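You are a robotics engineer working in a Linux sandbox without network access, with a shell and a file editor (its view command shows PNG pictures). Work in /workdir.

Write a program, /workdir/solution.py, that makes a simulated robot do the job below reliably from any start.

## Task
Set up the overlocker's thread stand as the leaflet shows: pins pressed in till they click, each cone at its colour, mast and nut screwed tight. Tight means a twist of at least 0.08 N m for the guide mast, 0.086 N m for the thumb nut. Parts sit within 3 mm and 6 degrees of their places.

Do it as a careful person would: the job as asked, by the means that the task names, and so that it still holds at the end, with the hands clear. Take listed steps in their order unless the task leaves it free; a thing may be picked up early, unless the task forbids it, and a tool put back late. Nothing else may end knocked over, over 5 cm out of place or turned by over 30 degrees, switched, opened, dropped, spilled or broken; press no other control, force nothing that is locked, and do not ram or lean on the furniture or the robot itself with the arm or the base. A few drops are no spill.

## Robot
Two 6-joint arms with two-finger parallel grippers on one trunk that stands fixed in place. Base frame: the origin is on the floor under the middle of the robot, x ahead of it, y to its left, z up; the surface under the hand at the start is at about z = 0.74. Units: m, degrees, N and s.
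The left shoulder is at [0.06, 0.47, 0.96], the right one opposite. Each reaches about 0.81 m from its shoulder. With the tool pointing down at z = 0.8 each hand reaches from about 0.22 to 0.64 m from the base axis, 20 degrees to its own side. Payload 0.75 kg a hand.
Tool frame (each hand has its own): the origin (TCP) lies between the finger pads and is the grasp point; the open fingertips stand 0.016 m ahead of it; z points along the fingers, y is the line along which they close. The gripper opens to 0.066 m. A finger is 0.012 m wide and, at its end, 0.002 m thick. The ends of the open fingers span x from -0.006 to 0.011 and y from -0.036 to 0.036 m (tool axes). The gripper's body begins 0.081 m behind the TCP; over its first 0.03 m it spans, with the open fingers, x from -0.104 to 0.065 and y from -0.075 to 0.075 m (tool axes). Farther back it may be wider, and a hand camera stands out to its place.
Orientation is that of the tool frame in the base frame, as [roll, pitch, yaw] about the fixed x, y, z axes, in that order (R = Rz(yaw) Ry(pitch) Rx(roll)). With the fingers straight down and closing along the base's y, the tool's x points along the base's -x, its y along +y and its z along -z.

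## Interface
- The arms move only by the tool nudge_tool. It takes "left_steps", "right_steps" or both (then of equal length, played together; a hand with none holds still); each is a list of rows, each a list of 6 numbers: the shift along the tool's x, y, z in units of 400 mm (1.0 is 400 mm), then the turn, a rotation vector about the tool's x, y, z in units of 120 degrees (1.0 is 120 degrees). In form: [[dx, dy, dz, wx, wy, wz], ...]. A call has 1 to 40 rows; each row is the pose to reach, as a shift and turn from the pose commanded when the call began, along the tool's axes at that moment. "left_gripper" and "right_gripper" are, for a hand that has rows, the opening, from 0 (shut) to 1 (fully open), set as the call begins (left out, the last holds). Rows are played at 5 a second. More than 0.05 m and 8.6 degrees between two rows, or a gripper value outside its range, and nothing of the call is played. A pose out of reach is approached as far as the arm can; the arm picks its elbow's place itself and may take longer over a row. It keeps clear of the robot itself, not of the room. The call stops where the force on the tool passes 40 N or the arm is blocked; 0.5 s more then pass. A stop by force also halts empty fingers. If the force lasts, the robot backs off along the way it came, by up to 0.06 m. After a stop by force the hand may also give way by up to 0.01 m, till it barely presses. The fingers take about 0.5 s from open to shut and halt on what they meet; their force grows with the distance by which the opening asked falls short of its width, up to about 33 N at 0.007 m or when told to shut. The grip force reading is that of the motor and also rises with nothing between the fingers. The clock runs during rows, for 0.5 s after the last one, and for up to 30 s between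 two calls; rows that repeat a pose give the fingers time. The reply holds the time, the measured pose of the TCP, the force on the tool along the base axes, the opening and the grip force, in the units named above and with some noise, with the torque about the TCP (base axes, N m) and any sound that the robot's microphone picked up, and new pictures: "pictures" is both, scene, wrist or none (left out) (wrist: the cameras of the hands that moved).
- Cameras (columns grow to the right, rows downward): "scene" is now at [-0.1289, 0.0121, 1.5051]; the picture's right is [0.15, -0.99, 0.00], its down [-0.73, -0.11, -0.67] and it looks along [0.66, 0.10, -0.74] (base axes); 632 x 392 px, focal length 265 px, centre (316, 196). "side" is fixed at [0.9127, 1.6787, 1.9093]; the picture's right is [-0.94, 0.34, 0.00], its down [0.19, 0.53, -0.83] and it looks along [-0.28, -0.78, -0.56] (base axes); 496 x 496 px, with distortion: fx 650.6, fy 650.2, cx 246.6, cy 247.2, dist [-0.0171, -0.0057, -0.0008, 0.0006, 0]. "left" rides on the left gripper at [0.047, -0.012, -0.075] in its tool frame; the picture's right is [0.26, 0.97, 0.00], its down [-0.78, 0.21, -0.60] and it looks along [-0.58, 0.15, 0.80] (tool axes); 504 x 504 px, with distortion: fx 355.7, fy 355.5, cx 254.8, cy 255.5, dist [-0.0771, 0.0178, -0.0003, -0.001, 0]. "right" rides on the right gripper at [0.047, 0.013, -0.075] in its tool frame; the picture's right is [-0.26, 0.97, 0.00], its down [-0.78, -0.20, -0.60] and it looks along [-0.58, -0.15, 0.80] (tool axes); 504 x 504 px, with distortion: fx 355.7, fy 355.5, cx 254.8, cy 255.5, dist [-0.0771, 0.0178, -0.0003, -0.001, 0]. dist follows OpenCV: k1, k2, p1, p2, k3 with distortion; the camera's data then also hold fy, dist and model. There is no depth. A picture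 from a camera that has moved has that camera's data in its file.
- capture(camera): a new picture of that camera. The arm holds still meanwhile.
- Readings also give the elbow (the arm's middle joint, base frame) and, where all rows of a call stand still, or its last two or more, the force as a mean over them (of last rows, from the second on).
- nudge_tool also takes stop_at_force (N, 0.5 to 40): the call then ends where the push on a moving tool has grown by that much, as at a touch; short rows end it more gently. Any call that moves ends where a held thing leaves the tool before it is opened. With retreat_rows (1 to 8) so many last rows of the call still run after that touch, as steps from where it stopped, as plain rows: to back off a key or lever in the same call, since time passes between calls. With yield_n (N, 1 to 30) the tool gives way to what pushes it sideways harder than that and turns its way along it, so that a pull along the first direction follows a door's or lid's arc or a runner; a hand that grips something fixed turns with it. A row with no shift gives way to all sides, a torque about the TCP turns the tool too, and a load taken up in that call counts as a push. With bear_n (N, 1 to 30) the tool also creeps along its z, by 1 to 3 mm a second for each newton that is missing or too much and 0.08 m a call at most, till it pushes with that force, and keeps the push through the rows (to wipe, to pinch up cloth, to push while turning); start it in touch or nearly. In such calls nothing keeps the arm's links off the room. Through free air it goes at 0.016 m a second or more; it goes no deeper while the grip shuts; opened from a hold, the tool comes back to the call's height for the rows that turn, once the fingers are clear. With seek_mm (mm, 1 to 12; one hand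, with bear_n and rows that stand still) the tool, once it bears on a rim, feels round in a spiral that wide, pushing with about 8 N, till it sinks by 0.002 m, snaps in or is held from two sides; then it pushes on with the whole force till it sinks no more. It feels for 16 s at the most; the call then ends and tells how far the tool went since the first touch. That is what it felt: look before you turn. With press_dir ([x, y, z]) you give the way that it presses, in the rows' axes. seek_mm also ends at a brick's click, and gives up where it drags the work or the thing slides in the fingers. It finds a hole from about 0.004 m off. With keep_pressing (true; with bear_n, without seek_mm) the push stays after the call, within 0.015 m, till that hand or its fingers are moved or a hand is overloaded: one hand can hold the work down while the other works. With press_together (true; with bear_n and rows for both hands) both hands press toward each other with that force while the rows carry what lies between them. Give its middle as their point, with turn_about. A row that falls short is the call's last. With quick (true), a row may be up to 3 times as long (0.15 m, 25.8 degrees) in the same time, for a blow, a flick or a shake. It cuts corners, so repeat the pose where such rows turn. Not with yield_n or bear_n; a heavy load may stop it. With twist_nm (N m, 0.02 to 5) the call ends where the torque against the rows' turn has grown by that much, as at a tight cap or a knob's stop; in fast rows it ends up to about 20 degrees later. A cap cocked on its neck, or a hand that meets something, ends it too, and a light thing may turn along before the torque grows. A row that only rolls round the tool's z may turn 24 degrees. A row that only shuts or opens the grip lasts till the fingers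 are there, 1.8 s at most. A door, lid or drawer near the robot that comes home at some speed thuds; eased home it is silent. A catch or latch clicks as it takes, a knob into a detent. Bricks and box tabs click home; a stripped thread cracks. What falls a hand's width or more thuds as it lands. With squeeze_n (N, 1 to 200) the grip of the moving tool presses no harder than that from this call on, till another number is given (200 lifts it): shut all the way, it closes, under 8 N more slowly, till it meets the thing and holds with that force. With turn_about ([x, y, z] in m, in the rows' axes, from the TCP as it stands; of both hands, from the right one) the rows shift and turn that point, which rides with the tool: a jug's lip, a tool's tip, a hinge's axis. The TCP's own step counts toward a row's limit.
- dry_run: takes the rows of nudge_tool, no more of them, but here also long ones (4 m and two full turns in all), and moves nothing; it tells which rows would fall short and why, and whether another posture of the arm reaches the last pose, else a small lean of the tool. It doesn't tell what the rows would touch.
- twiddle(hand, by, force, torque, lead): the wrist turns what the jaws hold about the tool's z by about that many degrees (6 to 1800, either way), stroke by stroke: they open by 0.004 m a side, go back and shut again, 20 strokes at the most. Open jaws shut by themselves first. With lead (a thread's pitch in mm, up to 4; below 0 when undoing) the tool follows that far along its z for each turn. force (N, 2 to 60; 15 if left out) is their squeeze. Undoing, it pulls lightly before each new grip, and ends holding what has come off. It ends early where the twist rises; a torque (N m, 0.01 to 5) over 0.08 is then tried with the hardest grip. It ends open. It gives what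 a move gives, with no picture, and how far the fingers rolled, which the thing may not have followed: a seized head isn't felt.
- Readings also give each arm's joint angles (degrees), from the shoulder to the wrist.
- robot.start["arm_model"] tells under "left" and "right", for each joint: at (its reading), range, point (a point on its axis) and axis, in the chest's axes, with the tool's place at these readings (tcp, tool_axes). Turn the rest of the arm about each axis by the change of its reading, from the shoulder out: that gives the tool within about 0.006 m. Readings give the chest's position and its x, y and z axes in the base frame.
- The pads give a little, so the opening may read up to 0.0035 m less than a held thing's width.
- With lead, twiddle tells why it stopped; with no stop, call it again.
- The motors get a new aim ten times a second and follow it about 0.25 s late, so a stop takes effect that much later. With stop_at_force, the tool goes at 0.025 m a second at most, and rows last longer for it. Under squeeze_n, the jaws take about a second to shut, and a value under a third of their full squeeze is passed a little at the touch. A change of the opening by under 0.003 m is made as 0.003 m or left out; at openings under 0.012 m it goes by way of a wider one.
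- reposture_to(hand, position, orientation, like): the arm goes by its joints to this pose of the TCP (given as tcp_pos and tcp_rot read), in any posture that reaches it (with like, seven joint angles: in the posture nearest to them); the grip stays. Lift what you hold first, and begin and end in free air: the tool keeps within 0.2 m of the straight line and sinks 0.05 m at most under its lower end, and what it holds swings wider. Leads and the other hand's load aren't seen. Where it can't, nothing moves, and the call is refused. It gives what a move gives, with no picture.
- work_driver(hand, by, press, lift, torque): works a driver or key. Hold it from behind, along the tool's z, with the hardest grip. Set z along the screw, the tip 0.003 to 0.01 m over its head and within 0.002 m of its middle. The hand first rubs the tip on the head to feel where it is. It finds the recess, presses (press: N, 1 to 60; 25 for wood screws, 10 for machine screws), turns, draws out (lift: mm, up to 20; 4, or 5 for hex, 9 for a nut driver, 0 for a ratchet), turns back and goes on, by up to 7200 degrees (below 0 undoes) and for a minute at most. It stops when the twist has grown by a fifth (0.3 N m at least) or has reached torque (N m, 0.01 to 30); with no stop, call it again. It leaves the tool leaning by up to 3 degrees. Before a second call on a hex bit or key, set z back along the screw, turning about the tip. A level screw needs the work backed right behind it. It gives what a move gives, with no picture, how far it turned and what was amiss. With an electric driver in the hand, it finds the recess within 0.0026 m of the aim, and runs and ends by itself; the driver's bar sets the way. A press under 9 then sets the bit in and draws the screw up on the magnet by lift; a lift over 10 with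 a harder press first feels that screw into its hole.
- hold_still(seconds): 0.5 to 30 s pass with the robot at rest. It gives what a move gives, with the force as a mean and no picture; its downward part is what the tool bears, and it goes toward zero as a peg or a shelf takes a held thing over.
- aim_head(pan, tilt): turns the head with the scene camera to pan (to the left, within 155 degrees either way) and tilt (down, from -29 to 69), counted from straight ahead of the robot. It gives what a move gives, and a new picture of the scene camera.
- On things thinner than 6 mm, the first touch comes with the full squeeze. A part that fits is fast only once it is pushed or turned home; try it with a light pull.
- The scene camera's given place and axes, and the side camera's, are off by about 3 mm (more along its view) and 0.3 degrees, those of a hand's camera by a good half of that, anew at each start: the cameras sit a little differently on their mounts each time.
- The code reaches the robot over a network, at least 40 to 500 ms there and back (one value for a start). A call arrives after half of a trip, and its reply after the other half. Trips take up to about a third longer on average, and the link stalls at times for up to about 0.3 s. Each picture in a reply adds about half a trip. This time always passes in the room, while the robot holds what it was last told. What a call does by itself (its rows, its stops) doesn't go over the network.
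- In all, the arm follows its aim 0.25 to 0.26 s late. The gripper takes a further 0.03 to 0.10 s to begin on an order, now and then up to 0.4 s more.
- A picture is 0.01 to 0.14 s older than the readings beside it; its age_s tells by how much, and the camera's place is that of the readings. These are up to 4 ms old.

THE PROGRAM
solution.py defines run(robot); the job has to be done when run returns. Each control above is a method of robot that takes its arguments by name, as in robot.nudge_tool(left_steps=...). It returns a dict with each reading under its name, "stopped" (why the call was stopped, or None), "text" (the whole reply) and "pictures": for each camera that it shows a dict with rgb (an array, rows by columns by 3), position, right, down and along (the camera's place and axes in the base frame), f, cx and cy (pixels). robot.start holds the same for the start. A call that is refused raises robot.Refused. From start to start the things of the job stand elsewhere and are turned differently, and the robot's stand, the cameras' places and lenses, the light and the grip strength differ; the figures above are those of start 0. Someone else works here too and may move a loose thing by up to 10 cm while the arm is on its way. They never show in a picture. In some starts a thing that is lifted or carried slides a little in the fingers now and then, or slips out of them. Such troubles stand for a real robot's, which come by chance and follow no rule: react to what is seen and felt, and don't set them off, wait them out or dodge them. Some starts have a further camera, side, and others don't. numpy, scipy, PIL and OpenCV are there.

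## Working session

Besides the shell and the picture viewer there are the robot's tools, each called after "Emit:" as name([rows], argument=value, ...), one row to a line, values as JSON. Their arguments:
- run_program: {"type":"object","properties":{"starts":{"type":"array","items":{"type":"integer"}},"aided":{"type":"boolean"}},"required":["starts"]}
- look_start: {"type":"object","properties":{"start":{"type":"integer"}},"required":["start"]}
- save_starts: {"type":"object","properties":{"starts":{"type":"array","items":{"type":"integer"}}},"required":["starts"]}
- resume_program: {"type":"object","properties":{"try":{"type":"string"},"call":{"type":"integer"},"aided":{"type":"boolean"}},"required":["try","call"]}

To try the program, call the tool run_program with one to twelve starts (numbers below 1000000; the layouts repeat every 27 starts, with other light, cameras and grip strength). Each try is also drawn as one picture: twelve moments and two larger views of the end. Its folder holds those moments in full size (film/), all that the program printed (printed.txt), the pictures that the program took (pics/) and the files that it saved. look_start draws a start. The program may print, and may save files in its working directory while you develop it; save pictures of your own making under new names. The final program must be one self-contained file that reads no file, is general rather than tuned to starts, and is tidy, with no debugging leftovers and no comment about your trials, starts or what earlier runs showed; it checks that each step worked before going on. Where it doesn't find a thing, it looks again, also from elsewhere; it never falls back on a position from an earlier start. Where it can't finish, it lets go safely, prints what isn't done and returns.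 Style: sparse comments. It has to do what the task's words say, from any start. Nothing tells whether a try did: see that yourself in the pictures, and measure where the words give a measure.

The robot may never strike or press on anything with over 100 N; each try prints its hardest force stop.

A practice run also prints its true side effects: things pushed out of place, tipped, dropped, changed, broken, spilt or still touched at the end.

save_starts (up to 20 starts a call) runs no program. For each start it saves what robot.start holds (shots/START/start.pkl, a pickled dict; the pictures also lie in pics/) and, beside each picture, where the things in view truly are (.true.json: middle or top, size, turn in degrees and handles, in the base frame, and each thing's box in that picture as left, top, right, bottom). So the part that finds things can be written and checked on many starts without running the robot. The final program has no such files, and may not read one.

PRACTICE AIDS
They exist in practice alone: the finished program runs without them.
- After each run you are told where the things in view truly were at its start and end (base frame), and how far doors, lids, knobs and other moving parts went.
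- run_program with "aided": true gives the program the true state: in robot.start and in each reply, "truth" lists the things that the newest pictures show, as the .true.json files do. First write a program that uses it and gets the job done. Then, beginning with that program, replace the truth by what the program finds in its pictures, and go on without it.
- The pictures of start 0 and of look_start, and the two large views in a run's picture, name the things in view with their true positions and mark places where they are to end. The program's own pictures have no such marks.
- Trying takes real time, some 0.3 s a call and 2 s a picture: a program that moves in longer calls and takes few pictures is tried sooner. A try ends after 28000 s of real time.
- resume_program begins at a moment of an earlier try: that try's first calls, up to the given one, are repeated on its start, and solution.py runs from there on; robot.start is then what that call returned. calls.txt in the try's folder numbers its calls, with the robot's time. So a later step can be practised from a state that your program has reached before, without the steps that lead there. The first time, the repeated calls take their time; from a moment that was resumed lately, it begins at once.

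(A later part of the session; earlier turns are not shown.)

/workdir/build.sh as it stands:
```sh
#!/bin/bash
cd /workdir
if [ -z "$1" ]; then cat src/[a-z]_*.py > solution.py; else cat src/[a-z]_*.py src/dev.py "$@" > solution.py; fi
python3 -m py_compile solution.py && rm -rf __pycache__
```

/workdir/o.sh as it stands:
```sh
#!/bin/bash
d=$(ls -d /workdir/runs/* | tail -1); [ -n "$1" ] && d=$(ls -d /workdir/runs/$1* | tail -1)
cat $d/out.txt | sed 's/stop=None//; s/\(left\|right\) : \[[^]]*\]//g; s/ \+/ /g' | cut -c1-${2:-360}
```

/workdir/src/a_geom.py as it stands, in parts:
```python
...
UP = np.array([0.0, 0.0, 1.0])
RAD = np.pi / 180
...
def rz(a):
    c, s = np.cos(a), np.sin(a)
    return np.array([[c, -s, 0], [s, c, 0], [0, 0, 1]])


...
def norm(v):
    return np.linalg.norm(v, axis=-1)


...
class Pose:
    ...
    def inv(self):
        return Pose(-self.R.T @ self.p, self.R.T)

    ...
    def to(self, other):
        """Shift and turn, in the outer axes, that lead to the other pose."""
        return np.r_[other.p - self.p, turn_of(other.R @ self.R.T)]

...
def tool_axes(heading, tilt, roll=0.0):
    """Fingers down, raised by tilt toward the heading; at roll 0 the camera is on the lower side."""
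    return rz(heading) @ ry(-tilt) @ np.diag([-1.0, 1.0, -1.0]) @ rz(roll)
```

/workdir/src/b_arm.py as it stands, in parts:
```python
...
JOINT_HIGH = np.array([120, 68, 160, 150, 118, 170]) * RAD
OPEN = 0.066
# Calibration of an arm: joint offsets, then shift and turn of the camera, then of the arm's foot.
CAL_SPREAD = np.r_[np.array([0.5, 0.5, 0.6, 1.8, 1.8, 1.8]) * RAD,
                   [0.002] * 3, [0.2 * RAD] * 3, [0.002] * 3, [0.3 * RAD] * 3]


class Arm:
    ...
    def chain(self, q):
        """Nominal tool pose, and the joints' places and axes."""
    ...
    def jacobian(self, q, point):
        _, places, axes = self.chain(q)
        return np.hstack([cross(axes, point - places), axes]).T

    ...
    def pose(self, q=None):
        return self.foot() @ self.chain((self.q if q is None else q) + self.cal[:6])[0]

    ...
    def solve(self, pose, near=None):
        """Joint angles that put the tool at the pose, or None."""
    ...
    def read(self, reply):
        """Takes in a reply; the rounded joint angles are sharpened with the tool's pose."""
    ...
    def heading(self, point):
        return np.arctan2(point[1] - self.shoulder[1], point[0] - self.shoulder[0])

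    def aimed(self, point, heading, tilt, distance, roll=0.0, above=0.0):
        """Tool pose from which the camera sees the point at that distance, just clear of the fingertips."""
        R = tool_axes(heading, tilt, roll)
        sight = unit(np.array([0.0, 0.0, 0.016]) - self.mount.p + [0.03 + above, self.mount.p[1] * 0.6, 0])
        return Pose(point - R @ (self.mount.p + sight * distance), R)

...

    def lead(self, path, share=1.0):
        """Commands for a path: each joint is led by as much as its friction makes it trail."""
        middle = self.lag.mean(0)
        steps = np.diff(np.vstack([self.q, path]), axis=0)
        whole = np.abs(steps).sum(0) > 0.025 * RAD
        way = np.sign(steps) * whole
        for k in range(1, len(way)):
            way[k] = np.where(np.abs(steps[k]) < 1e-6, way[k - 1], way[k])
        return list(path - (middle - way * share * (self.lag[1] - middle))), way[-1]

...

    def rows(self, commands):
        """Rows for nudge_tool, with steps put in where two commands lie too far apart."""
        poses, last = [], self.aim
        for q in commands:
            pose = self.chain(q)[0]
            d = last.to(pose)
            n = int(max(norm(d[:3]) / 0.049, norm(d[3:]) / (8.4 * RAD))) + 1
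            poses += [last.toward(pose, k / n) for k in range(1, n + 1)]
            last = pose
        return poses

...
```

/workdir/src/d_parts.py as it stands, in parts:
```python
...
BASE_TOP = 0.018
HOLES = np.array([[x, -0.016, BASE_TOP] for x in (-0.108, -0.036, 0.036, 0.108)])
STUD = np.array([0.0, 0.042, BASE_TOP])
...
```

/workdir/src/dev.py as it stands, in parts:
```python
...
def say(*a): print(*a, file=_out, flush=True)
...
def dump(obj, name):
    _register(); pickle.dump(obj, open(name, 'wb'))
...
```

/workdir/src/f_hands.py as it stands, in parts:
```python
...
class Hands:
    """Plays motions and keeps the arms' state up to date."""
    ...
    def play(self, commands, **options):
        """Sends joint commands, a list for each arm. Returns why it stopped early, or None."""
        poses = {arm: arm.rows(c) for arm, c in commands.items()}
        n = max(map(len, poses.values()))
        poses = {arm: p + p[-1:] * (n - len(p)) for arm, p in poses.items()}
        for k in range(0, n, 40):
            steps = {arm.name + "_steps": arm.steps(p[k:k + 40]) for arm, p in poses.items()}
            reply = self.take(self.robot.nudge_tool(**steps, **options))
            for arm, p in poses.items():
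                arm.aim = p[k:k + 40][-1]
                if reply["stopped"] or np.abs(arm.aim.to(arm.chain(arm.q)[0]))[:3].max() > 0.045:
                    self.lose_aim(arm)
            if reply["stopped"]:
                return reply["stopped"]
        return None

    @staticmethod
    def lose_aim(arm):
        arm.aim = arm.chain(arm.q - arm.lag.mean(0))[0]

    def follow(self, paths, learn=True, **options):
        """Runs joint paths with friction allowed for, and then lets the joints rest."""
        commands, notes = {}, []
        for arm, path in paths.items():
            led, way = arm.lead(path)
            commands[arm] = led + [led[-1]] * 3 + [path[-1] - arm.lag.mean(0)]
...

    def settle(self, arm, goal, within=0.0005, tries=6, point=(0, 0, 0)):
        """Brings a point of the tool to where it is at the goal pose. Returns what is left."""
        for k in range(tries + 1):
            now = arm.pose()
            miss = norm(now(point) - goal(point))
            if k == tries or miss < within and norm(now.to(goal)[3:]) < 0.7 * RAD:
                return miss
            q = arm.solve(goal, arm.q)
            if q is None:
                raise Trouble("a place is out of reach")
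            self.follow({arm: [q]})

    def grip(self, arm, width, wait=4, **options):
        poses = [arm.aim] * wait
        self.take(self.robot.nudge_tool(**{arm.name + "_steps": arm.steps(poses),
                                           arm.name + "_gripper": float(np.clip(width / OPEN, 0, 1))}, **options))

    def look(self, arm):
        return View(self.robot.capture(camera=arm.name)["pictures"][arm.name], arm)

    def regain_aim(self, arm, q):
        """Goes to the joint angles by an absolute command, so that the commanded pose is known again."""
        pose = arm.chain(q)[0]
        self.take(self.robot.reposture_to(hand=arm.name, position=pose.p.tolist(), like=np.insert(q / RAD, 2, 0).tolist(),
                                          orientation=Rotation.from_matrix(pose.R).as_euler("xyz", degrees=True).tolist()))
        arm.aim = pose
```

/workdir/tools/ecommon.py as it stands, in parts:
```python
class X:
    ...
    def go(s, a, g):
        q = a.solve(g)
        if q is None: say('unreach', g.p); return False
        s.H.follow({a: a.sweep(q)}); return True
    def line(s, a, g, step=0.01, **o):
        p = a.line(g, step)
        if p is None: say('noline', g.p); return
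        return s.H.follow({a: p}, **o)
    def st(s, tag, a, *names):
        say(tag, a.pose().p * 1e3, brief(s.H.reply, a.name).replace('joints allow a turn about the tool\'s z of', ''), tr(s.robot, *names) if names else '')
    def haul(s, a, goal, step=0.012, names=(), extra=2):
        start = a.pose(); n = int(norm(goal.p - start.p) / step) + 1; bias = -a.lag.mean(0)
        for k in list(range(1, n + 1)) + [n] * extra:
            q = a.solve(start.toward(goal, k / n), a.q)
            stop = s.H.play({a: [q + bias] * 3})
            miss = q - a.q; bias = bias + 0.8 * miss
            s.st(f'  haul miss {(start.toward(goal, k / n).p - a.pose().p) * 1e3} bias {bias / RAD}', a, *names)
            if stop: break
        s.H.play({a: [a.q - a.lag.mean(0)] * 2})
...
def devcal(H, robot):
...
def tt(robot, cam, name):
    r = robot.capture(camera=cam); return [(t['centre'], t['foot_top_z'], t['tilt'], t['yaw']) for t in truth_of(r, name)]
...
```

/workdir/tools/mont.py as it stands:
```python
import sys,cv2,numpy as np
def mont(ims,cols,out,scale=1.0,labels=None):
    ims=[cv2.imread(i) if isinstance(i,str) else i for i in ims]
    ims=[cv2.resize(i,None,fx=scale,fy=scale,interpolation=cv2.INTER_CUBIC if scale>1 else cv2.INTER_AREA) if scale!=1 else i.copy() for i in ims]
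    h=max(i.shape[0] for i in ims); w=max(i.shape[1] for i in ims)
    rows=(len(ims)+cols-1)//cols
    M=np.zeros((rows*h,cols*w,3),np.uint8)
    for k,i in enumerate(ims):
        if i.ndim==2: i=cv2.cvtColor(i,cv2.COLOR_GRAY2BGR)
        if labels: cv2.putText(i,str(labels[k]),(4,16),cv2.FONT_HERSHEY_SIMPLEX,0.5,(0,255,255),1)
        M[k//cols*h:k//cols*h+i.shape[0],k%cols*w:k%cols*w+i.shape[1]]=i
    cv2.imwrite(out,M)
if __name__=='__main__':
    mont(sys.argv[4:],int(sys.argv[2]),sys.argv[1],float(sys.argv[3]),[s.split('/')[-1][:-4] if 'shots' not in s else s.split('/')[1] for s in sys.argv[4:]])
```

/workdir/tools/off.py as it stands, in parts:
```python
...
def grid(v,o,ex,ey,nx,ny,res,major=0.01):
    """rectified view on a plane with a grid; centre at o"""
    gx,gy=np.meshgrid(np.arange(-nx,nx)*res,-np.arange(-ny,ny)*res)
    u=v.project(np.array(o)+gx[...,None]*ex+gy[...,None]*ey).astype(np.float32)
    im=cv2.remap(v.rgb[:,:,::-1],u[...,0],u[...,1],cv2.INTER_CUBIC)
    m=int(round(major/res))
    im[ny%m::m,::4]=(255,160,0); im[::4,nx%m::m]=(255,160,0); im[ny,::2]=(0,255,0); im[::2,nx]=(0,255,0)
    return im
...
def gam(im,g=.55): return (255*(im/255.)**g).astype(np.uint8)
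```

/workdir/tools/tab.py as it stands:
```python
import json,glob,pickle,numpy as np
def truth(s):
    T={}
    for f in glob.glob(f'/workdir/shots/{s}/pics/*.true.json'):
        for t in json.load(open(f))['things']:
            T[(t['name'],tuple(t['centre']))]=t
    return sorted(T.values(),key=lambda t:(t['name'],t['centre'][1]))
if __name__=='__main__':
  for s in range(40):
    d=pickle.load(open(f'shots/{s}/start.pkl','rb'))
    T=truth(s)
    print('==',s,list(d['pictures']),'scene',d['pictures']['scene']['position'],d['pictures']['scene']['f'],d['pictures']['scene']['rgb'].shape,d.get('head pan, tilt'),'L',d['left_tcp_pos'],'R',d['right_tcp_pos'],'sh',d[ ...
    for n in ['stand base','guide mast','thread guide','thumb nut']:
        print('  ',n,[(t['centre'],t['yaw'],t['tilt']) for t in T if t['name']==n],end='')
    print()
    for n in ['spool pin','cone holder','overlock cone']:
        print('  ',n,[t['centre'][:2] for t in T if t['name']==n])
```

```bash
cd /workdir; python3 - <<'E'
import re
s=open('src/b_arm.py').read()
a=s.index('    def lead(self'); b=s.index('    def rows(self')
s=s[:a]+'''    def lag(self, q, way):
        """How far the joints rest from their command, having last moved the given way."""
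        load = -self.jacobian(q, self.chain(q)[0]([0, 0, -0.1]))[2]
        sag = SAG[0] + SAG[1] * load + self.bias[0]
        return sag - way * (FRICTION[0] + FRICTION[1] * np.abs(load) + self.bias[1])

    def give(self, q, force):
        """How far the joints must be led for the tool to push with this force."""
        return force @ self.jacobian(q, self.chain(q)[0].p)[:3] / STIFFNESS

    def lead(self, path):
        """Commands for a path, and which joints it moves."""
        steps = np.diff(np.vstack([self.q, path]), axis=0)
        moved = np.abs(steps).sum(0) > 0.04 * RAD
        commands = []
        for q, step in zip(path, steps):
            self.way = np.where(moved & (np.abs(step) > 1e-5), np.sign(step), self.way)
            commands.append(q - self.lag(q, self.way))
        return commands, moved

    def learn(self, goal, moved):
        """Corrects the lag by where the joints came to rest."""
        miss = np.clip(self.q - goal, -1.5 * RAD, 1.5 * RAD) * moved
        self.bias[0] += miss * (1 if self.unsure else 0.4)
        self.bias[1] = np.clip(self.bias[1] - (0 if self.unsure else 0.1) * miss * self.way, -0.1 * RAD, 0.4 * RAD)
        self.unsure = False

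    def lose_aim(self):
        """After a stop the robot takes the measured pose for the commanded one."""
        self.aim, self.unsure = self.chain(self.q)[0], True
        self.bias[0] = 0

'''+s[b:]
s=re.sub(r"        self.lag = np.array\(.*\n","        self.bias, self.way, self.unsure = np.zeros((2, 6)), np.zeros(6), True\n",s)
s=s.replace("OPEN = 0.066\n","""OPEN = 0.066
STIFFNESS = np.array([170, 120, 330, 80, 110, 12])
# Each joint's sag and dead band: a fixed part, and a part per metre of the hand's lever.
SAG = np.array([[0, -0.25, 0.29, 0, 0, 0], [0, 3.34, 0.29, 5.6, 3.4, 0]]) * RAD
FRICTION = np.array([[0.1, 0.28, 0.42, 0.13, 0.23, 0.19], [0, 1.72, 0, 0, 0, 0]]) * RAD
""")
open('src/b_arm.py','w').write(s)
s=open('src/f_hands.py').read()
a=s.index('    @staticmethod\n    def lose_aim'); b=s.index('    def settle')
s=s[:a]+'''    def follow(self, paths, learn=True, rest=3, **options):
        """Runs joint paths with sag and friction allowed for."""
        led = {arm: arm.lead(path) for arm, path in paths.items()}
        stopped = self.play({arm: c + c[-1:] * rest for arm, (c, _) in led.items()}, **options)
        if learn and not stopped:
            for arm, path in paths.items():
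                arm.learn(path[-1], led[arm][1])
        return stopped

'''+s[b:]
s=s.replace('''                if reply["stopped"] or np.abs(arm.aim.to(arm.chain(arm.q)[0]))[:3].max() > 0.045:
                    self.lose_aim(arm)''','''                if reply["stopped"]:
                    arm.lose_aim()''').replace("        arm.aim = pose\n","        arm.aim, arm.unsure = pose, False\n        arm.bias[0] = 0\n")
open('src/f_hands.py','w').write(s)
s=open('tools/ecommon.py').read().replace("-a.lag.mean(0)","-a.lag(a.q, 0)").replace("a.lag.mean(0)","a.lag(a.q, 0)")
open('tools/ecommon.py','w').write(s)
E
cat > tools/e14.py <<'E'
def main(robot):
    H = Hands(robot); L, R = H.arms
    base, S = devcal(H, robot)
    x = X.__new__(X); x.H, x.robot = H, robot
    x.go(R, Pose([0.25, -0.3, 1.0], tool_axes(1, 0)))
    x.go(L, Pose([0.3, 0.25, 1.0], tool_axes(-.7, 0)))
    dump((H, base), 'ck.pkl'); say('checkpoint', robot.n)
    data = []
    H.grip(L, 0)
    for bx, tilt, dh in ((-0.08, 0, 0), (0.07, 35, 0.4)):
        p = base([bx, 0, BASE_TOP]); Rr = tool_axes(L.heading(p) + dh, tilt * RAD)
        G = Pose(p - Rr @ [0.011 * (tilt > 0), 0, 0.016], Rr)
        x.go(L, G.moved(UP * .06)); es = []
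        for dz in (.04, .02, .01):
            x.line(L, G.moved(UP * dz)); es.append((L.pose().p - G.p - UP * dz) * 1e3)
        for k in range(5):
            H.follow({L: [L.solve(G.moved(UP * .01), L.q)]}); es.append((L.pose().p - G.p - UP * .01) * 1e3)
        say(*es)
        x.line(L, G); q = L.q.copy(); p0 = L.pose().p
        for F in ([0, 0, -5], [0, 0, -10], [0, 0, -20], [0, 0, -28], [6, 0, -28], [0, 6, -28], [-6, 0, -28], [0, -6, -28], [0, 0, -20], [0, 0, -10], [0,0,0]):
            cmd = q - L.lag(q, L.way) + L.give(q, np.array(F))
            stop = H.play({L: [cmd] * 6}); r = H.reply
            say(F, (L.pose().p - p0) * 1e3, (L.q - q) / RAD, r['left_mean force'] if 'left_mean force' in r else '', r['left_contact_force'], r['left_moment'], stop)
            data.append((q, L.q, cmd, L.lag(q, 0), r['left_contact_force'], r['left_moment'], r.get('left_mean force')))
            if stop: break
        x.line(L, G.moved(UP * .06))
    pickle.dump(data, open('data.pkl', 'wb'))
E
./build.sh tools/ecommon.py tools/e14.py
```

```text
(no output)
```

Emit:
run_program(starts=[0], aided=true)

```text
start 0: the program ran to its end; ended at 112 s after 50 calls; force stops 2, the hardest at 43 N; side effects: none; picture: runs/019_start0/film.png
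truly, at the start (base frame, m): stand base middle [0.416, 0.091, 0.756], turned -89.0 degrees; cone holder middle [0.255, 0.361, 0.757], turned 75.0 degrees; overlock cone middle [0.638, -0.231, 0.792], turned 67.0 degrees; cone holder middle [0.59, 0.125, 0.757], turned -62.0 degrees; overlock cone middle [0.37, -0.193, 0.792], turned -140.0 degrees; cone holder middle [0.271, 0.171, 0.757], turned -123.0 degrees; overlock cone middle [0.393, -0.352, 0.792], turned 162.0 degrees; cone holder middle [0.264, -0.054, 0.757], turned 76.0 degrees; overlock cone middle [0.516, -0.202, 0.792], turned 60.0 degrees; thread guide middle [0.368, 0.443, 0.753], turned -85.0 degrees; spool pin middle [0.52, 0.47, 0.791], turned -62.0 degrees; spool pin middle [0.539, 0.435, 0.791], turned -62.0 degrees; spool pin middle [0.557, 0.399, 0.791], turned -62.0 degrees; spool pin middle [0.576, 0.364, 0.791], turned -62.0 degrees; guide mast middle [0.598, 0.322, 0.858], turned -62.0 degrees; thumb nut middle [0.274, -0.198, 0.75], turned 167.0 degrees
truly, at the end (base frame, m): stand base middle [0.416, 0.091, 0.756], turned -89.0 degrees; cone holder middle [0.255, 0.361, 0.757], turned 75.0 degrees; overlock cone middle [0.638, -0.231, 0.792], turned 67.0 degrees; cone holder middle [0.59, 0.125, 0.757], turned -62.0 degrees; overlock cone middle [0.37, -0.193, 0.792], turned -140.0 degrees; cone holder middle [0.271, 0.171, 0.757], turned -123.0 degrees; overlock cone middle [0.393, -0.352, 0.792], turned 162.0 degrees; cone holder middle [0.264, -0.054, 0.757], turned 76.0 degrees; overlock cone middle [0.516, -0.202, 0.792], turned 60.0 degrees; thread guide middle [0.368, 0.443, 0.753], turned -85.0 degrees; spool pin middle [0.52, 0.47, 0.791], turned -62.0 degrees; spool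 pin middle [0.539, 0.435, 0.791], turned -62.0 degrees; spool pin middle [0.557, 0.399, 0.791], turned -62.0 degrees; spool pin middle [0.576, 0.364, 0.791], turned -62.0 degrees; guide mast middle [0.598, 0.322, 0.858], turned -62.0 degrees; thumb nut middle [0.274, -0.198, 0.75], turned 167.0 degrees
```

```bash
cd /workdir; ./o.sh | tail -n +11
```

```text
[0.22 0.29 0.12 0.29 0.2 0.37 0.27 0.08 0.14 0.22] [416.73 90.89 740. ] -88.60555366713453
[-0.62 -0.04 -0.17 2.24 0.23 -1.55] [-0.04 2.13 -0.57] [-0.01 -0.01 0. ] [ 0.5 1.03 -0.1 ] [-0.1 0.12 0.22]
[-0.1 -0.15 0.05 0.41 -0.59 0.28] [-2.99 -0.2 0.63] [-0.31 -0.08 -0. ] [-0.5 -1.03 1.03] [-0.02 0.11 -0.04]
checkpoint 20
[ 1.17 -0.82 2.26] [-0.07 -0.05 0.37] [-0.01 -0.32 -0.71] [0.56 0.13 0.13] [-0.55 -0.56 0.14] [-0.05 0.54 0.03] [-0.66 0.96 -0.57] [ 0.16 -0.1 -0.36]
[0, 0, -5] [-0.11 0.01 -0.46] [-0.01 0.01 0.1 0.06 -0.18 -0.06] [3.11, -2.11, 17.41] [2.6, -1.9, 17.2] [0.31, 0.37, 0.04] None
[0, 0, -10] [ 0.11 0.14 -0.41] [-0.05 -0. 0.11 0.07 -0.2 -0.07] [2.43, -2.18, 26.77] [-2.2, 2.2, 26.6] [-0.08, 0.05, 0.06] None
[0, 0, -20] [ 0.11 0.36 -0.36] [-0.05 0.01 0.08 0.03 -0.11 -0.03] [-4.82, 4.98, 37.25] [-6.3, 5.9, 37.5] [-0.09, -0.02, 0.07] None
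[0, 0, -28] [ 0.93 1.16 -0.16] [-0.11 -0.01 0.06 -0.21 -0.1 -0.03] [3.8, -3.2, -1.1] [0.17, 0.11, -0.05] stopped in row 2 (left hand): the force on the tool passed its limit at 43 N (the readings are from after the stop); the commanded pose is now the measured one
[ 2.25 -0.99 3.39] [0.76 0.95 0.01] [-0.23 0.39 -0.16] [ 0.48 -0.44 -0.44] [-0.19 0.45 -0.07] [ 0.26 -0.4 0.89] [-0.03 -0.12 0.72] [ 0.89 -0.81 1.3 ]
[0, 0, -5] [ 0.38 -0.52 -1.11] [ 0. 0.28 -0.43 0.62 0.3 -0.17] [-10.8, 14.89, 16.03] [-10.9, 15.1, 16.9] [-0.11, 0.09, -0.17] None
[0, 0, -10] [ 0.6 -0.82 -1.1 ] [-0.03 0.33 -0.56 0.93 0.33 -0.98] [-11.54, 15.67, 25.04] [-12.1, 16.2, 25.2] [-0.11, 0.09, -0.22] None
[0, 0, -20] [ 0.52 -1.14 -0.94] [ 0.01 0.34 -0.57 0.8 0.32 -0.8 ] [-10.72, 14.37, 35.67] [1.5, -4.5, 0.0] [0.18, 0.01, 0.1] stopped in row 3 (left hand): the force on the tool passed its limit at 40 N (the readings are from after the stop); the commanded pose is now the measured one
```

```bash
cd /workdir
cat >> tools/ecommon.py <<'E'
def side(a, p, tilt, dh=0, off=0.0025, roll=0):
    R = tool_axes(a.heading(p) + dh * RAD, tilt * RAD, roll * RAD); return Pose(np.array(p) - R @ [off, 0, 0], R)
def xpick(x, a, G, wide, back=0.05, **o):
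    x.go(a, G.moved(-G.axis * back + UP * 0.03)); x.H.grip(a, wide); x.line(a, G.moved(-G.axis * back), 0.02); x.snap('pre', a)
    x.line(a, G); x.H.settle(a, G, 0.0008, 3); x.snap('at', a); x.H.grip(a, 0, 6, **o); x.snap('grip', a); x.st('grip', a)
def snap(x, tag, *arms):
    x.V.append((tag, [x.H.look(a) for a in arms], [(t['name'], t['centre'], t['yaw'], t['tilt']) for t in x.robot.log[-1]['reply']['truth']]))
X.snap = snap; X.V = []
def xinsert(x, a, G, depth, name, cam):
    offs = [(0, 0), (.001, 0), (-.001, 0), (0, .001), (0, -.001), (.0015, .0015), (-.0015, .0015), (-.0015, -.0015), (.0015, -.0015)]
    for o in offs:
        g = G.moved([*o, 0]); x.line(a, g.moved(UP * (depth + .006))); x.H.settle(a, g.moved(UP * (depth + .004)), .0006, 3)
        if o == (0, 0): x.snap('hover', *x.H.arms)
        x.line(a, g, 0.003, learn=False); x.st(f'try {o} {(a.pose().p - g.p) * 1e3}', a); say('    ', [t for t in tt(x.robot, cam, name) if norm(np.array(t[0][:2]) - g.p[:2]) < .07])
        if a.pose().p[2] < g.p[2] + depth - .004: return True
def ckpt(x, name, off): dump((x.H, x.base), name + '.pkl'); dump(x.V, 'V.pkl'); say('CHECKPOINT', name, x.robot.n + off)
E
cat > tools/e15.py <<'E'
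def main(robot):
    x = X(robot, '019_start0/ck.pkl'); H, base = x.H, x.base; L, R = H.arms
    s = base(STUD)
    G = side(L, [0.598, 0.322, 0.83], 40); xpick(x, L, G, 0.035)
    x.line(L, G.moved(UP * 0.05)); x.line(L, G.moved([-.05, 0, 0.06]))
    G = side(L, [s[0], s[1], 0.83 + 0.016], 40)
    x.go(R, R.aimed(s + UP * 0.03, 50 * RAD, 40 * RAD, 0.23))
    x.go(L, G.moved(UP * 0.04))
    xinsert(x, L, G, 0.010, 'guide mast', 'right')
    H.grip(L, 0.04); x.snap('open', L, R); say(tt(robot, 'right', 'guide mast'))
    x.line(L, G.moved(-G.axis * 0.05)); x.snap('back', L, R); say(tt(robot, 'right', 'guide mast'))
    ckpt(x, 'mast', 20)
    for k, p in enumerate(([0.576, 0.364], [0.557, 0.399])):
        h = base(HOLES[k * 3]); x.go(L, side(L, [0.42, 0.3, 0.9], 30))
        G = side(L, [*p, 0.80], 30); xpick(x, L, G, 0.022)
        x.line(L, G.moved(UP * 0.04)); x.line(L, G.moved([-.05, 0, 0.11]), 0.02)
        G = side(L, [h[0], h[1], 0.80 + 0.012 - 0.008], 30, 20 * k)
        x.go(R, R.aimed(h + UP * 0.02, 55 * RAD, 40 * RAD, 0.22)); x.go(L, G.moved([-.03, 0, 0.11])); x.line(L, G.moved(UP * .03), .02)
        xinsert(x, L, G, 0.008, 'spool pin', 'right')
        q = L.q.copy(); ckpt(x, f'pin{k}', 20)
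        for F in (2, 5, 8, 11, 14, 17):
            stop = H.play({L: [q - L.lag(q, L.way) + L.give(q, -UP * F)] * 3}); x.st(f'press {F}', L); say('    ', [t for t in tt(x.robot, 'right', 'spool pin') if norm(np.array(t[0][:2]) - h[:2]) < .03])
            if stop: break
        H.play({L: [L.q - L.lag(L.q, 0)] * 2}); H.grip(L, 0.03); x.line(L, L.pose().moved(-G.axis * 0.05 + UP * .03)); x.snap('done', L, R)
        x.line(L, L.pose().moved([-.04, 0.03, 0.05]), .02)
    ckpt(x, 'pins', 20)
E
./build.sh tools/ecommon.py tools/e15.py
```

```text
(no output)
```

Emit:
resume_program(try="019_start0", call=20, aided=true)

```text
start 0: the program ran to its end; ended at 325 s after 201 calls; force stops 0; side effects: none; picture: runs/020_start0/film.png
truly, at the start (base frame, m): stand base middle [0.416, 0.091, 0.756], turned -89.0 degrees; cone holder middle [0.255, 0.361, 0.757], turned 75.0 degrees; overlock cone middle [0.638, -0.231, 0.792], turned 67.0 degrees; cone holder middle [0.59, 0.125, 0.757], turned -62.0 degrees; overlock cone middle [0.37, -0.193, 0.792], turned -140.0 degrees; cone holder middle [0.271, 0.171, 0.757], turned -123.0 degrees; overlock cone middle [0.393, -0.352, 0.792], turned 162.0 degrees; cone holder middle [0.264, -0.054, 0.757], turned 76.0 degrees; overlock cone middle [0.516, -0.202, 0.792], turned 60.0 degrees; thread guide middle [0.368, 0.443, 0.753], turned -85.0 degrees; spool pin middle [0.52, 0.47, 0.791], turned -62.0 degrees; spool pin middle [0.539, 0.435, 0.791], turned -62.0 degrees; spool pin middle [0.557, 0.399, 0.791], turned -62.0 degrees; spool pin middle [0.576, 0.364, 0.791], turned -62.0 degrees; guide mast middle [0.598, 0.322, 0.858], turned -62.0 degrees; thumb nut middle [0.274, -0.198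, 0.75], turned 167.0 degrees
truly, at the end (base frame, m): stand base middle [0.416, 0.091, 0.756], turned -89.0 degrees; cone holder middle [0.255, 0.361, 0.757], turned 75.0 degrees; overlock cone middle [0.638, -0.231, 0.792], turned 67.0 degrees; cone holder middle [0.59, 0.125, 0.757], turned -62.0 degrees; overlock cone middle [0.37, -0.193, 0.792], turned -140.0 degrees; cone holder middle [0.271, 0.171, 0.757], turned -123.0 degrees; overlock cone middle [0.393, -0.352, 0.792], turned 162.0 degrees; cone holder middle [0.262, -0.056, 0.757], turned 75.0 degrees; overlock cone middle [0.516, -0.202, 0.792], turned 60.0 degrees; thread guide middle [0.368, 0.443, 0.753], turned -85.0 degrees; spool pin middle [0.518, 0.472, 0.791], turned -64.0 degrees; spool pin middle [0.535, 0.436, 0.791], turned -66.0 degrees; spool pin middle [0.303, -0.051, 0.744], turned -132.0 degrees; spool pin middle [0.419, 0.177, 0.762], turned -131.0 degrees; guide mast middle [0.509, 0.023, 0.76], turned -148.0 degrees; thumb nut middle [0.274, -0.198, 0.75], turned 167.0 degrees
```

```bash
cd /workdir; ./o.sh
```

```text
grip [602.3 321.02 836.9 ] t=75.8 F=[-1.6, 1.0, 10.9] M=[0.0, -0.3, -0.04] op=0.012 gf=33.2 
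try (0, 0) [ 4.94 -4.21 15.07] [465.06 86.39 862.68] t=95.9 F=[3.0, -2.8, 15.6] M=[0.25, 0.24, 0.08] op=0.012 gf=32.8 
 [([0.466, 0.084, 0.884], [0.771, 0.997], 8, -90.0)]
try (0.001, 0) [ 5.34 -4.31 14.68] [466.45 86.29 862.29] t=104.3 F=[-1.7, 1.1, 14.3] M=[-0.11, -0.09, -0.03] op=0.012 gf=33.0 
 [([0.468, 0.084, 0.884], [0.771, 0.997], 10, -90.0)]
try (-0.001, 0) [ 3.7 -3.65 14.63] [462.81 86.95 862.24] t=112.4 F=[-3.0, 4.0, 17.0] M=[0.22, 0.25, 0.03] op=0.012 gf=32.9 
 [([0.464, 0.084, 0.884], [0.771, 0.997], 9, -90.0)]
try (0, 0.001) [ 3.28 -4.05 13.92] [463.39 87.55 861.53] t=120.6 F=[0.6, 0.0, 15.7] M=[0.18, 0.28, 0.07] op=0.012 gf=33.2 
 [([0.464, 0.085, 0.884], [0.771, 0.997], 8, -90.0)]
try (0, -0.001) [ 3.55 -4.29 13.46] [463.66 85.31 861.07] t=128.7 F=[-6.7, 4.8, 13.3] M=[0.26, 0.22, -0.02] op=0.012 gf=33.0 
 [([0.465, 0.082, 0.884], [0.771, 0.997], 10, -89.0)]
try (0.0015, 0.0015) [ 3.74 -4.4 13.25] [465.35 87.7 860.85] t=132.6 F=[2.5, -1.1, 14.7] M=[0.24, 0.26, 0.04] op=0.012 gf=32.9 
 [([0.468, 0.084, 0.884], [0.771, 0.996], 13, -90.0)]
try (-0.0015, 0.0015) [-0.22 -0.46 -0.6 ] [458.39 91.64 847.01] t=140.5 F=[1.3, -1.1, 4.8] M=[0.28, 0.24, 0.0] op=0.012 gf=33.3 
 [([0.46, 0.088, 0.87], [0.757, 0.983], 11, -89.0)]
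[([0.509, 0.023, 0.76], [0.734, 0.786], 96, -148.0)]
[([0.509, 0.023, 0.76], [0.734, 0.786], 96, -148.0)]
CHECKPOINT mast 84
grip [578.04 363.6 801.87] t=163.4 F=[12.5, -3.8, 0.5] M=[0.03, 0.28, 0.05] op=0.0048 gf=32.6 
try (0, 0) [ 2.73 -1.58 7.18] [402.53 195.54 812.43] t=183.5 F=[-4.4, 1.3, 13.9] M=[0.28, 0.26, -0.02] op=0.0033 gf=32.9 
 [([0.393, 0.203, 0.803], [0.758, 0.848], 0, -68.0)]
try (0.001, 0) [ 2.82 -1.96 6.98] [403.62 195.16 812.23] t=191.5 F=[0.0, 0.0, 11.8] M=[0.27, 0.38, 0.07] op=0.003 gf=33.4 
 [([0.393, 0.202, 0.803], [0.758, 0.848], 1, -68.0)]
try (-0.001, 0) [ 3.46 -2.67 7.02] [402.25 194.44 812.27] t=199.4 F=[0.7, -3.0, 11.9] M=[0.27, 0.33, 0.07] op=0.003 gf=33.4 
 [([0.391, 0.202, 0.803], [0.758, 0.848], 5, -68.0)]
try (0, 0.001) [ 1.89 -1.27 6.3 ] [401.69 196.85 811.55] t=207.4 F=[0.6, -1.4, 11.5] M=[0.24, 0.33, 0.05] op=0.003 gf=32.9 
 [([0.391, 0.205, 0.803], [0.758, 0.848], 5, -64.0)]
try (0, -0.001) [ 2.71 -2.21 5.83] [402.51 193.9 811.08] t=215.3 F=[-3.2, 1.3, 12.7] M=[0.32, 0.33, 0.0] op=0.003 gf=33.5 
 [([0.391, 0.202, 0.803], [0.758, 0.848], 7, -61.0)]
try (0.0015, 0.0015) [ 2.77 -1.44 5.78] [404.07 197.17 811.03] t=223.5 F=[2.5, -2.4, 10.3] M=[0.24, 0.35, 0.0] op=0.003 gf=33.1 
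 [([0.393, 0.205, 0.803], [0.758, 0.848], 8, -59.0)]
try (-0.0015, 0.0015) [ 2.02 -1.99 5.22] [400.32 196.63 810.47] t=231.6 F=[-1.9, 0.2, 10.8] M=[0.29, 0.33, -0.04] op=0.003 gf=33.2 
 [([0.389, 0.205, 0.803], [0.758, 0.848], 10, -59.0)]
try (-0.0015, -0.0015) [ 2.68 -1.17 4.87] [400.97 194.45 810.12] t=239.8 F=[1.4, -0.8, 10.4] M=[0.28, 0.27, 0.0] op=0.0027 gf=33.3 
 [([0.389, 0.203, 0.802], [0.757, 0.847], 13, -61.0)]
try (0.0015, -0.0015) [ 1.71 -1.86 4.34] [403.01 193.75 809.59] t=246.3 F=[2.4, -2.0, 8.8] M=[0.26, 0.31, 0.04] op=0.0027 gf=32.9 
 [([0.391, 0.203, 0.802], [0.757, 0.847], 15, -61.0)]
CHECKPOINT pin0 156
press 2 [403.01 193.77 809.58] t=247.7 F=[1.6, -1.2, 9.1] M=[0.3, 0.29, 0.01] op=0.0027 gf=32.8 
 [([0.391, 0.203, 0.802], [0.757, 0.847], 15, -61.0)]
press 5 [402.95 193.44 809.28] t=249.1 F=[-0.5, 1.8, 14.2] M=[0.2, 0.21, 0.01] op=0.0027 gf=33.5 
 [([0.391, 0.202, 0.802], [0.757, 0.847], 15, -61.0)]
press 8 [402.44 193.32 807.28] t=250.6 F=[1.1, -0.7, 16.7] M=[0.36, 0.33, -0.02] op=0.0024 gf=33.4 
 [([0.39, 0.203, 0.802], [0.757, 0.847], 14, -59.0)]
press 11 [402.3 192.88 807.22] t=252.0 F=[-2.0, 1.4, 18.8] M=[-0.08, -0.06, -0.01] op=0.0024 gf=32.9 
 [([0.39, 0.202, 0.802], [0.757, 0.847], 15, -59.0)]
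press 14 [402.13 193.37 806.15] t=253.4 F=[1.3, -1.3, 24.4] M=[0.38, 0.46, 0.02] op=0.0021 gf=33.3 
 [([0.389, 0.203, 0.802], [0.757, 0.847], 14, -58.0)]
press 17 [400.59 194.25 802.79] t=254.8 F=[0.8, -0.4, 25.3] M=[0.11, 0.15, -0.03] op=0.0021 gf=32.8 
 [([0.388, 0.204, 0.802], [0.758, 0.847], 13, -56.0)]
grip [559.88 399.25 801.17] t=276.9 F=[-5.4, -0.8, 3.4] M=[0.04, 0.16, 0.01] op=0.0063 gf=33.6 
try (0, 0) [ 2.2 -3.04 12.79] [407.35 -21.74 818.04] t=300.0 F=[-4.6, 5.6, 3.7] M=[0.22, 0.12, 0.12] op=0.0 gf=25.7 
 []
try (0.001, 0) [ 0.54 -1.59 1.72] [406.68 -20.29 806.97] t=308.1 F=[3.2, -2.9, 4.4] M=[0.18, 0.28, 0.11] op=0.0 gf=25.9 
 []
CHECKPOINT pin1 203
press 2 [407.17 -19.28 803.97] t=309.6 F=[2.2, -0.7, 7.2] M=[0.06, 0.48, 0.15] op=0.0 gf=25.8 
 []
press 5 [403.08 -15.85 789.11] t=311.0 F=[-2.1, 5.4, 3.2] M=[-0.27, -0.04, -0.1] op=0.0 gf=25.6 
 []
press 8 [401.09 -13.52 780.7 ] t=312.4 F=[0.2, -0.3, 2.9] M=[-0.17, -0.06, -0.04] op=0.0 gf=25.5 
 []
press 11 [400.33 -11.96 776.57] t=313.8 F=[0.3, -0.2, 9.3] M=[-0.12, 0.06, -0.02] op=0.0 gf=26.2 
 []
press 14 [400.36 -11.84 776.81] t=315.3 F=[-0.3, 0.7, 11.9] M=[0.01, -0.01, 0.0] op=0.0 gf=26.0 
 []
press 17 [400.4 -11.94 776.57] t=316.7 F=[-3.0, 6.3, 19.9] M=[-0.25, -0.01, -0.09] op=0.0 gf=25.8 
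 []
CHECKPOINT pins 221
```

```bash
cd /workdir; cat > tools/showv.py <<'E'
import sys; sys.path.insert(0,'tools')
from off import *
V=load(f'runs/{sys.argv[1]}/V.pkl'); L=[(f'{i} {t}',v) for i,(t,vs,_) in enumerate(V) for v in vs]
if len(sys.argv)<3: print([(k,l[0]) for k,l in enumerate(L)])
else:
    k=eval(sys.argv[2]); mont([gam(L[i][1].rgb[:,:,::-1],.7) for i in k],int(sys.argv[3]),'v/a.png',float(sys.argv[4]),[L[i][0] for i in k])
E
python3 tools/showv.py 020_start0; python3 tools/showv.py 020_start0 "[0,1,2,3,4,9,10,11,12,13,16,17]" 4 0.8
```

```text
[(0, '0 pre'), (1, '1 at'), (2, '2 grip'), (3, '3 hover'), (4, '3 hover'), (5, '4 open'), (6, '4 open'), (7, '5 back'), (8, '5 back'), (9, '6 pre'), (10, '7 at'), (11, '8 grip'), (12, '9 hover'), (13, '9 hover'), (14, '10 done'), (15, '10 done'), (16, '11 pre'), (17, '12 at'), (18, '13 grip'), (19, '14 hover'), (20, '14 hover'), (21, '15 done'), (22, '15 done')]
```

View /workdir/v/a.png

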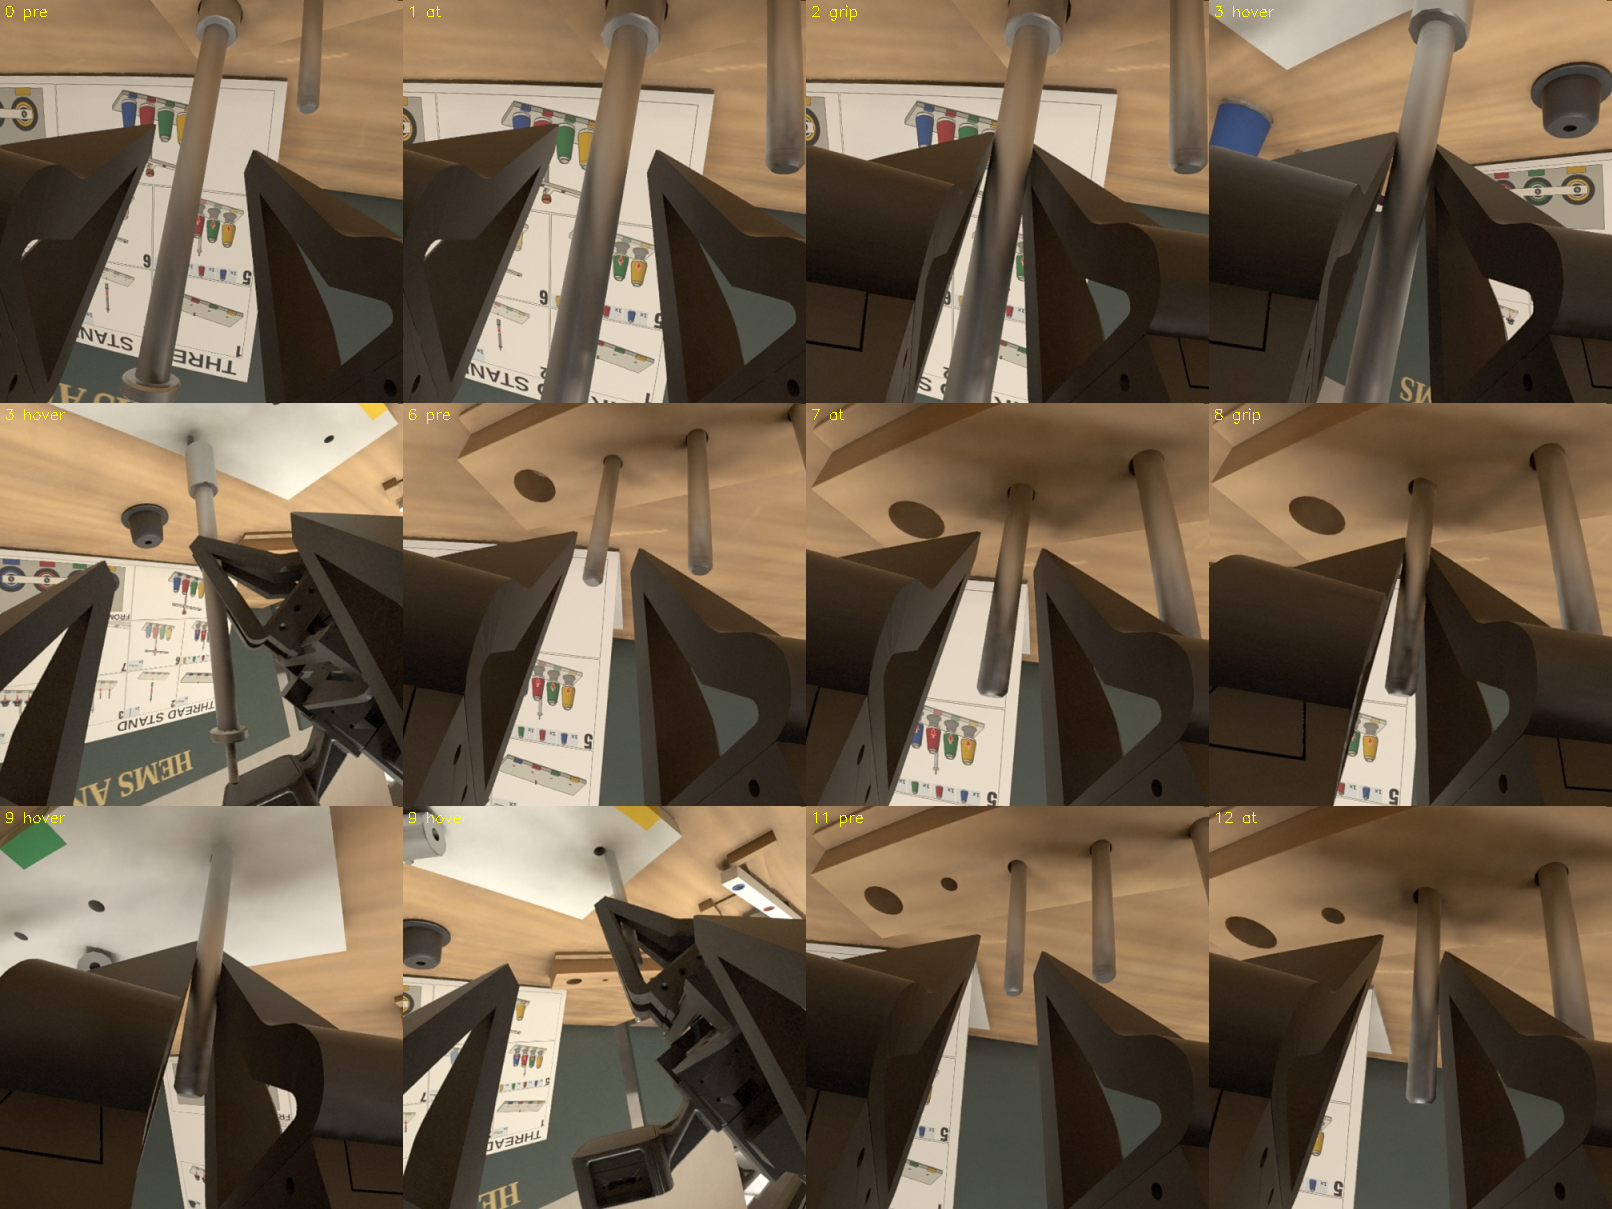

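```bash
cd /workdir; cat > tools/inhand.py <<'E'
import sys; sys.path.insert(0,'tools')
from off import *
run,ck,name,lo,hi=sys.argv[1:6]; side=sys.argv[6] if len(sys.argv)>6 else 'left'
H=load(f'runs/{ck}')[0]; a=getattr(H,side)
L=pickle.load(open(f'runs/{run}/log.pkl','rb')); t=0
for i,e in enumerate(L):
    r=e['reply']
    if 'left_tcp_pos' in r: a.read(r); t=r['clock']
    if not float(lo)<t<float(hi): continue
    P=a.pose(); o=''
    if e['call']=='capture':
        for x in r['truth']:
            if x['name']==name and norm(np.array(x['centre'])-P.p)<.13: o+=f" {(np.array(x['centre'])-P.p)@rz(a.heading(P.p))*1e3} tilt {x['tilt']} yaw {x['yaw']} z {x['foot_top_z']}"
    print(i,t,e['call'][:5],P.p*1e3,a.opening,o,r['stopped'] or '')
E
python3 tools/inhand.py 020_start0 019_start0/ck.pkl 'spool pin' 158 186 | cut -c1-200;python3 tools/inhand.py 020_start0 019_start0/ck.pkl 'spool pin' 272 302 | cut -c1-220
```

```text
71 158.4 nudge [577.84 361.6  800.96] 0.0219  
72 159.8 nudge [577.3  362.63 800.55] 0.0219  
73 161.2 nudge [577.18 362.9  800.82] 0.0219  
74 161.2 captu [577.18 362.9  800.82] 0.0219  [-80.08  94.83  -9.82] tilt 0 yaw -64.0 z [0.746, 0.836] [-56.13  63.03  -9.82] tilt 0 yaw -64.0 z [0.746, 0.836] [-30.83  34.56  -9.82] tilt 6 yaw -79.0 
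75 163.4 nudge [578.04 363.6  801.87] 0.0048  
76 163.4 captu [578.04 363.6  801.87] 0.0048  [-80.62  94.1  -10.87] tilt 0 yaw -64.0 z [0.746, 0.836] [-56.73  62.26 -10.87] tilt 0 yaw -64.0 z [0.746, 0.836] [-31.48  33.75 -10.87] tilt 5 yaw -79.0 
77 165.7 nudge [577.79 364.33 841.55] 0.0039  
78 167.9 nudge [527.46 363.68 911.16] 0.0039  
79 170.1 nudge [526.87 363.89 911.14] 0.0039  
80 173.0 nudge [370.02 197.61 916.04] 0.0039  
81 175.2 nudge [400.33 198.68 833.91] 0.0039  
82 176.8 nudge [400.06 196.08 819.04] 0.0039  
83 178.3 nudge [399.51 196.28 816.59] 0.0039  
84 179.7 nudge [399.34 196.74 816.87] 0.0036  
85 181.1 nudge [399.14 196.86 816.95] 0.0036  
86 181.1 captu [399.14 196.86 816.95] 0.0036  [-10.19  -0.32  -9.95] tilt 1 yaw -69.0 z [0.761, 0.852] 
87 181.1 captu [399.14 196.86 816.95] 0.0036  [-10.19  -0.32  -9.95] tilt 1 yaw -69.0 z [0.762, 0.852] 
88 183.5 nudge [402.53 195.54 812.43] 0.0033  
89 183.5 captu [402.53 195.54 812.43] 0.0033  [-12.1   -0.14  -9.43] tilt 0 yaw -68.0 z [0.758, 0.848] 
90 185.2 nudge [400.48 198.87 818.93] 0.0033  
160 273.3 nudge [558.3  398.16 800.55] 0.0219  
161 274.7 nudge [559.3  398.48 800.9 ] 0.0219  
162 274.7 captu [559.3  398.48 800.9 ] 0.0219  [-51.31  66.92  -9.9 ] tilt 0 yaw -64.0 z [0.746, 0.836] [-28.67  35.82  -9.9 ] tilt 3 yaw -65.0 z [0.746, 0.836] [-5.89  3.72 -9.9 ] tilt 6 yaw -79.0 z [0.746, 0.836] 
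163 276.9 nudge [559.88 399.25 801.17] 0.0063  
164 276.9 captu [559.88 399.25 801.17] 0.0063  [-51.66  66.17 -10.17] tilt 0 yaw -64.0 z [0.746, 0.836] [-29.78  32.9  -10.17] tilt 0 yaw -66.0 z [0.746, 0.836] [ -5.93  -0.08 -10.17] tilt 2 yaw -79.0 z [0.746, 0.836] 
165 279.4 nudge [559.05 399.15 840.77] 0.0039  
166 281.6 nudge [509.16 399.1  910.53] 0.0036  
167 284.8 nudge [508.38 399.14 910.42] 0.0036  
168 289.1 nudge [375.2  -18.41 915.73] 0.0036  
169 291.3 nudge [406.62 -19.45 841.09] 0.0036  
170 293.3 nudge [405.   -17.79 816.64] 0.0  stopped in row 6 (left hand): the held thing left the tool; the commanded pose is now the measured one
171 294.7 nudge [406.58 -21.27 820.69] 0.0  
172 296.1 nudge [405.69 -19.77 818.85] 0.0  
173 297.6 nudge [404.37 -17.84 816.23] 0.0  
174 297.6 captu [404.37 -17.84 816.23] 0.0  [ -31.37 -101.94  -72.23] tilt 90 yaw -132.0 z [0.738, 0.75] 
175 297.6 captu [404.37 -17.84 816.23] 0.0  [ -31.37 -101.94  -72.23] tilt 90 yaw -132.0 z [0.738, 0.75] 
176 300.0 nudge [407.35 -21.74 818.04] 0.0  
177 300.0 captu [407.35 -21.74 818.04] 0.0  
178 301.6 nudge [408.59 -20.96 835.01] 0.0  
```

```bash
cd /workdir
cat > /tmp/f.py <<'E'
import sys; sys.path.insert(0,'tools')
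from off import *
V,base,arms,S=load('runs/009_start0/views.pkl')
print({k:len(v) for k,v in V.items()})
ims=[]
for v,(P,q,op) in zip(V['grip'],V['gripT']):
    d=P.inv()(v.pose.p); print(d)
    if abs(d[1])>abs(d[0])*1.5:
        y=np.sign(d[1])*.034
        ims.append(gam(grid(v,P([0,y,-.02]),P.R[:,0],-P.R[:,2],250,250,.0002),.45))
    elif abs(d[0])>abs(d[1])*1.5:
        ims.append(gam(grid(v,P([0,0,-.02]),P.R[:,1],-P.R[:,2],250,250,.0002),.45))
mont(ims,3,'v/a.png')
E
python3 /tmp/f.py
```

```text
{'grip': 5, 'gripT': 5, 'fingR': 6, 'fingL': 6, 'holder': 2, 'nut': 2, 'cone': 2, 'guide': 3, 'rack': 4, 'stud': 1}
[ 0.18  0.28 -0.11]
[ 0.02  0.33 -0.11]
[-0.22  0.24 -0.11]
[-0.33  0.02 -0.11]
[-0.24 -0.22 -0.11]
```

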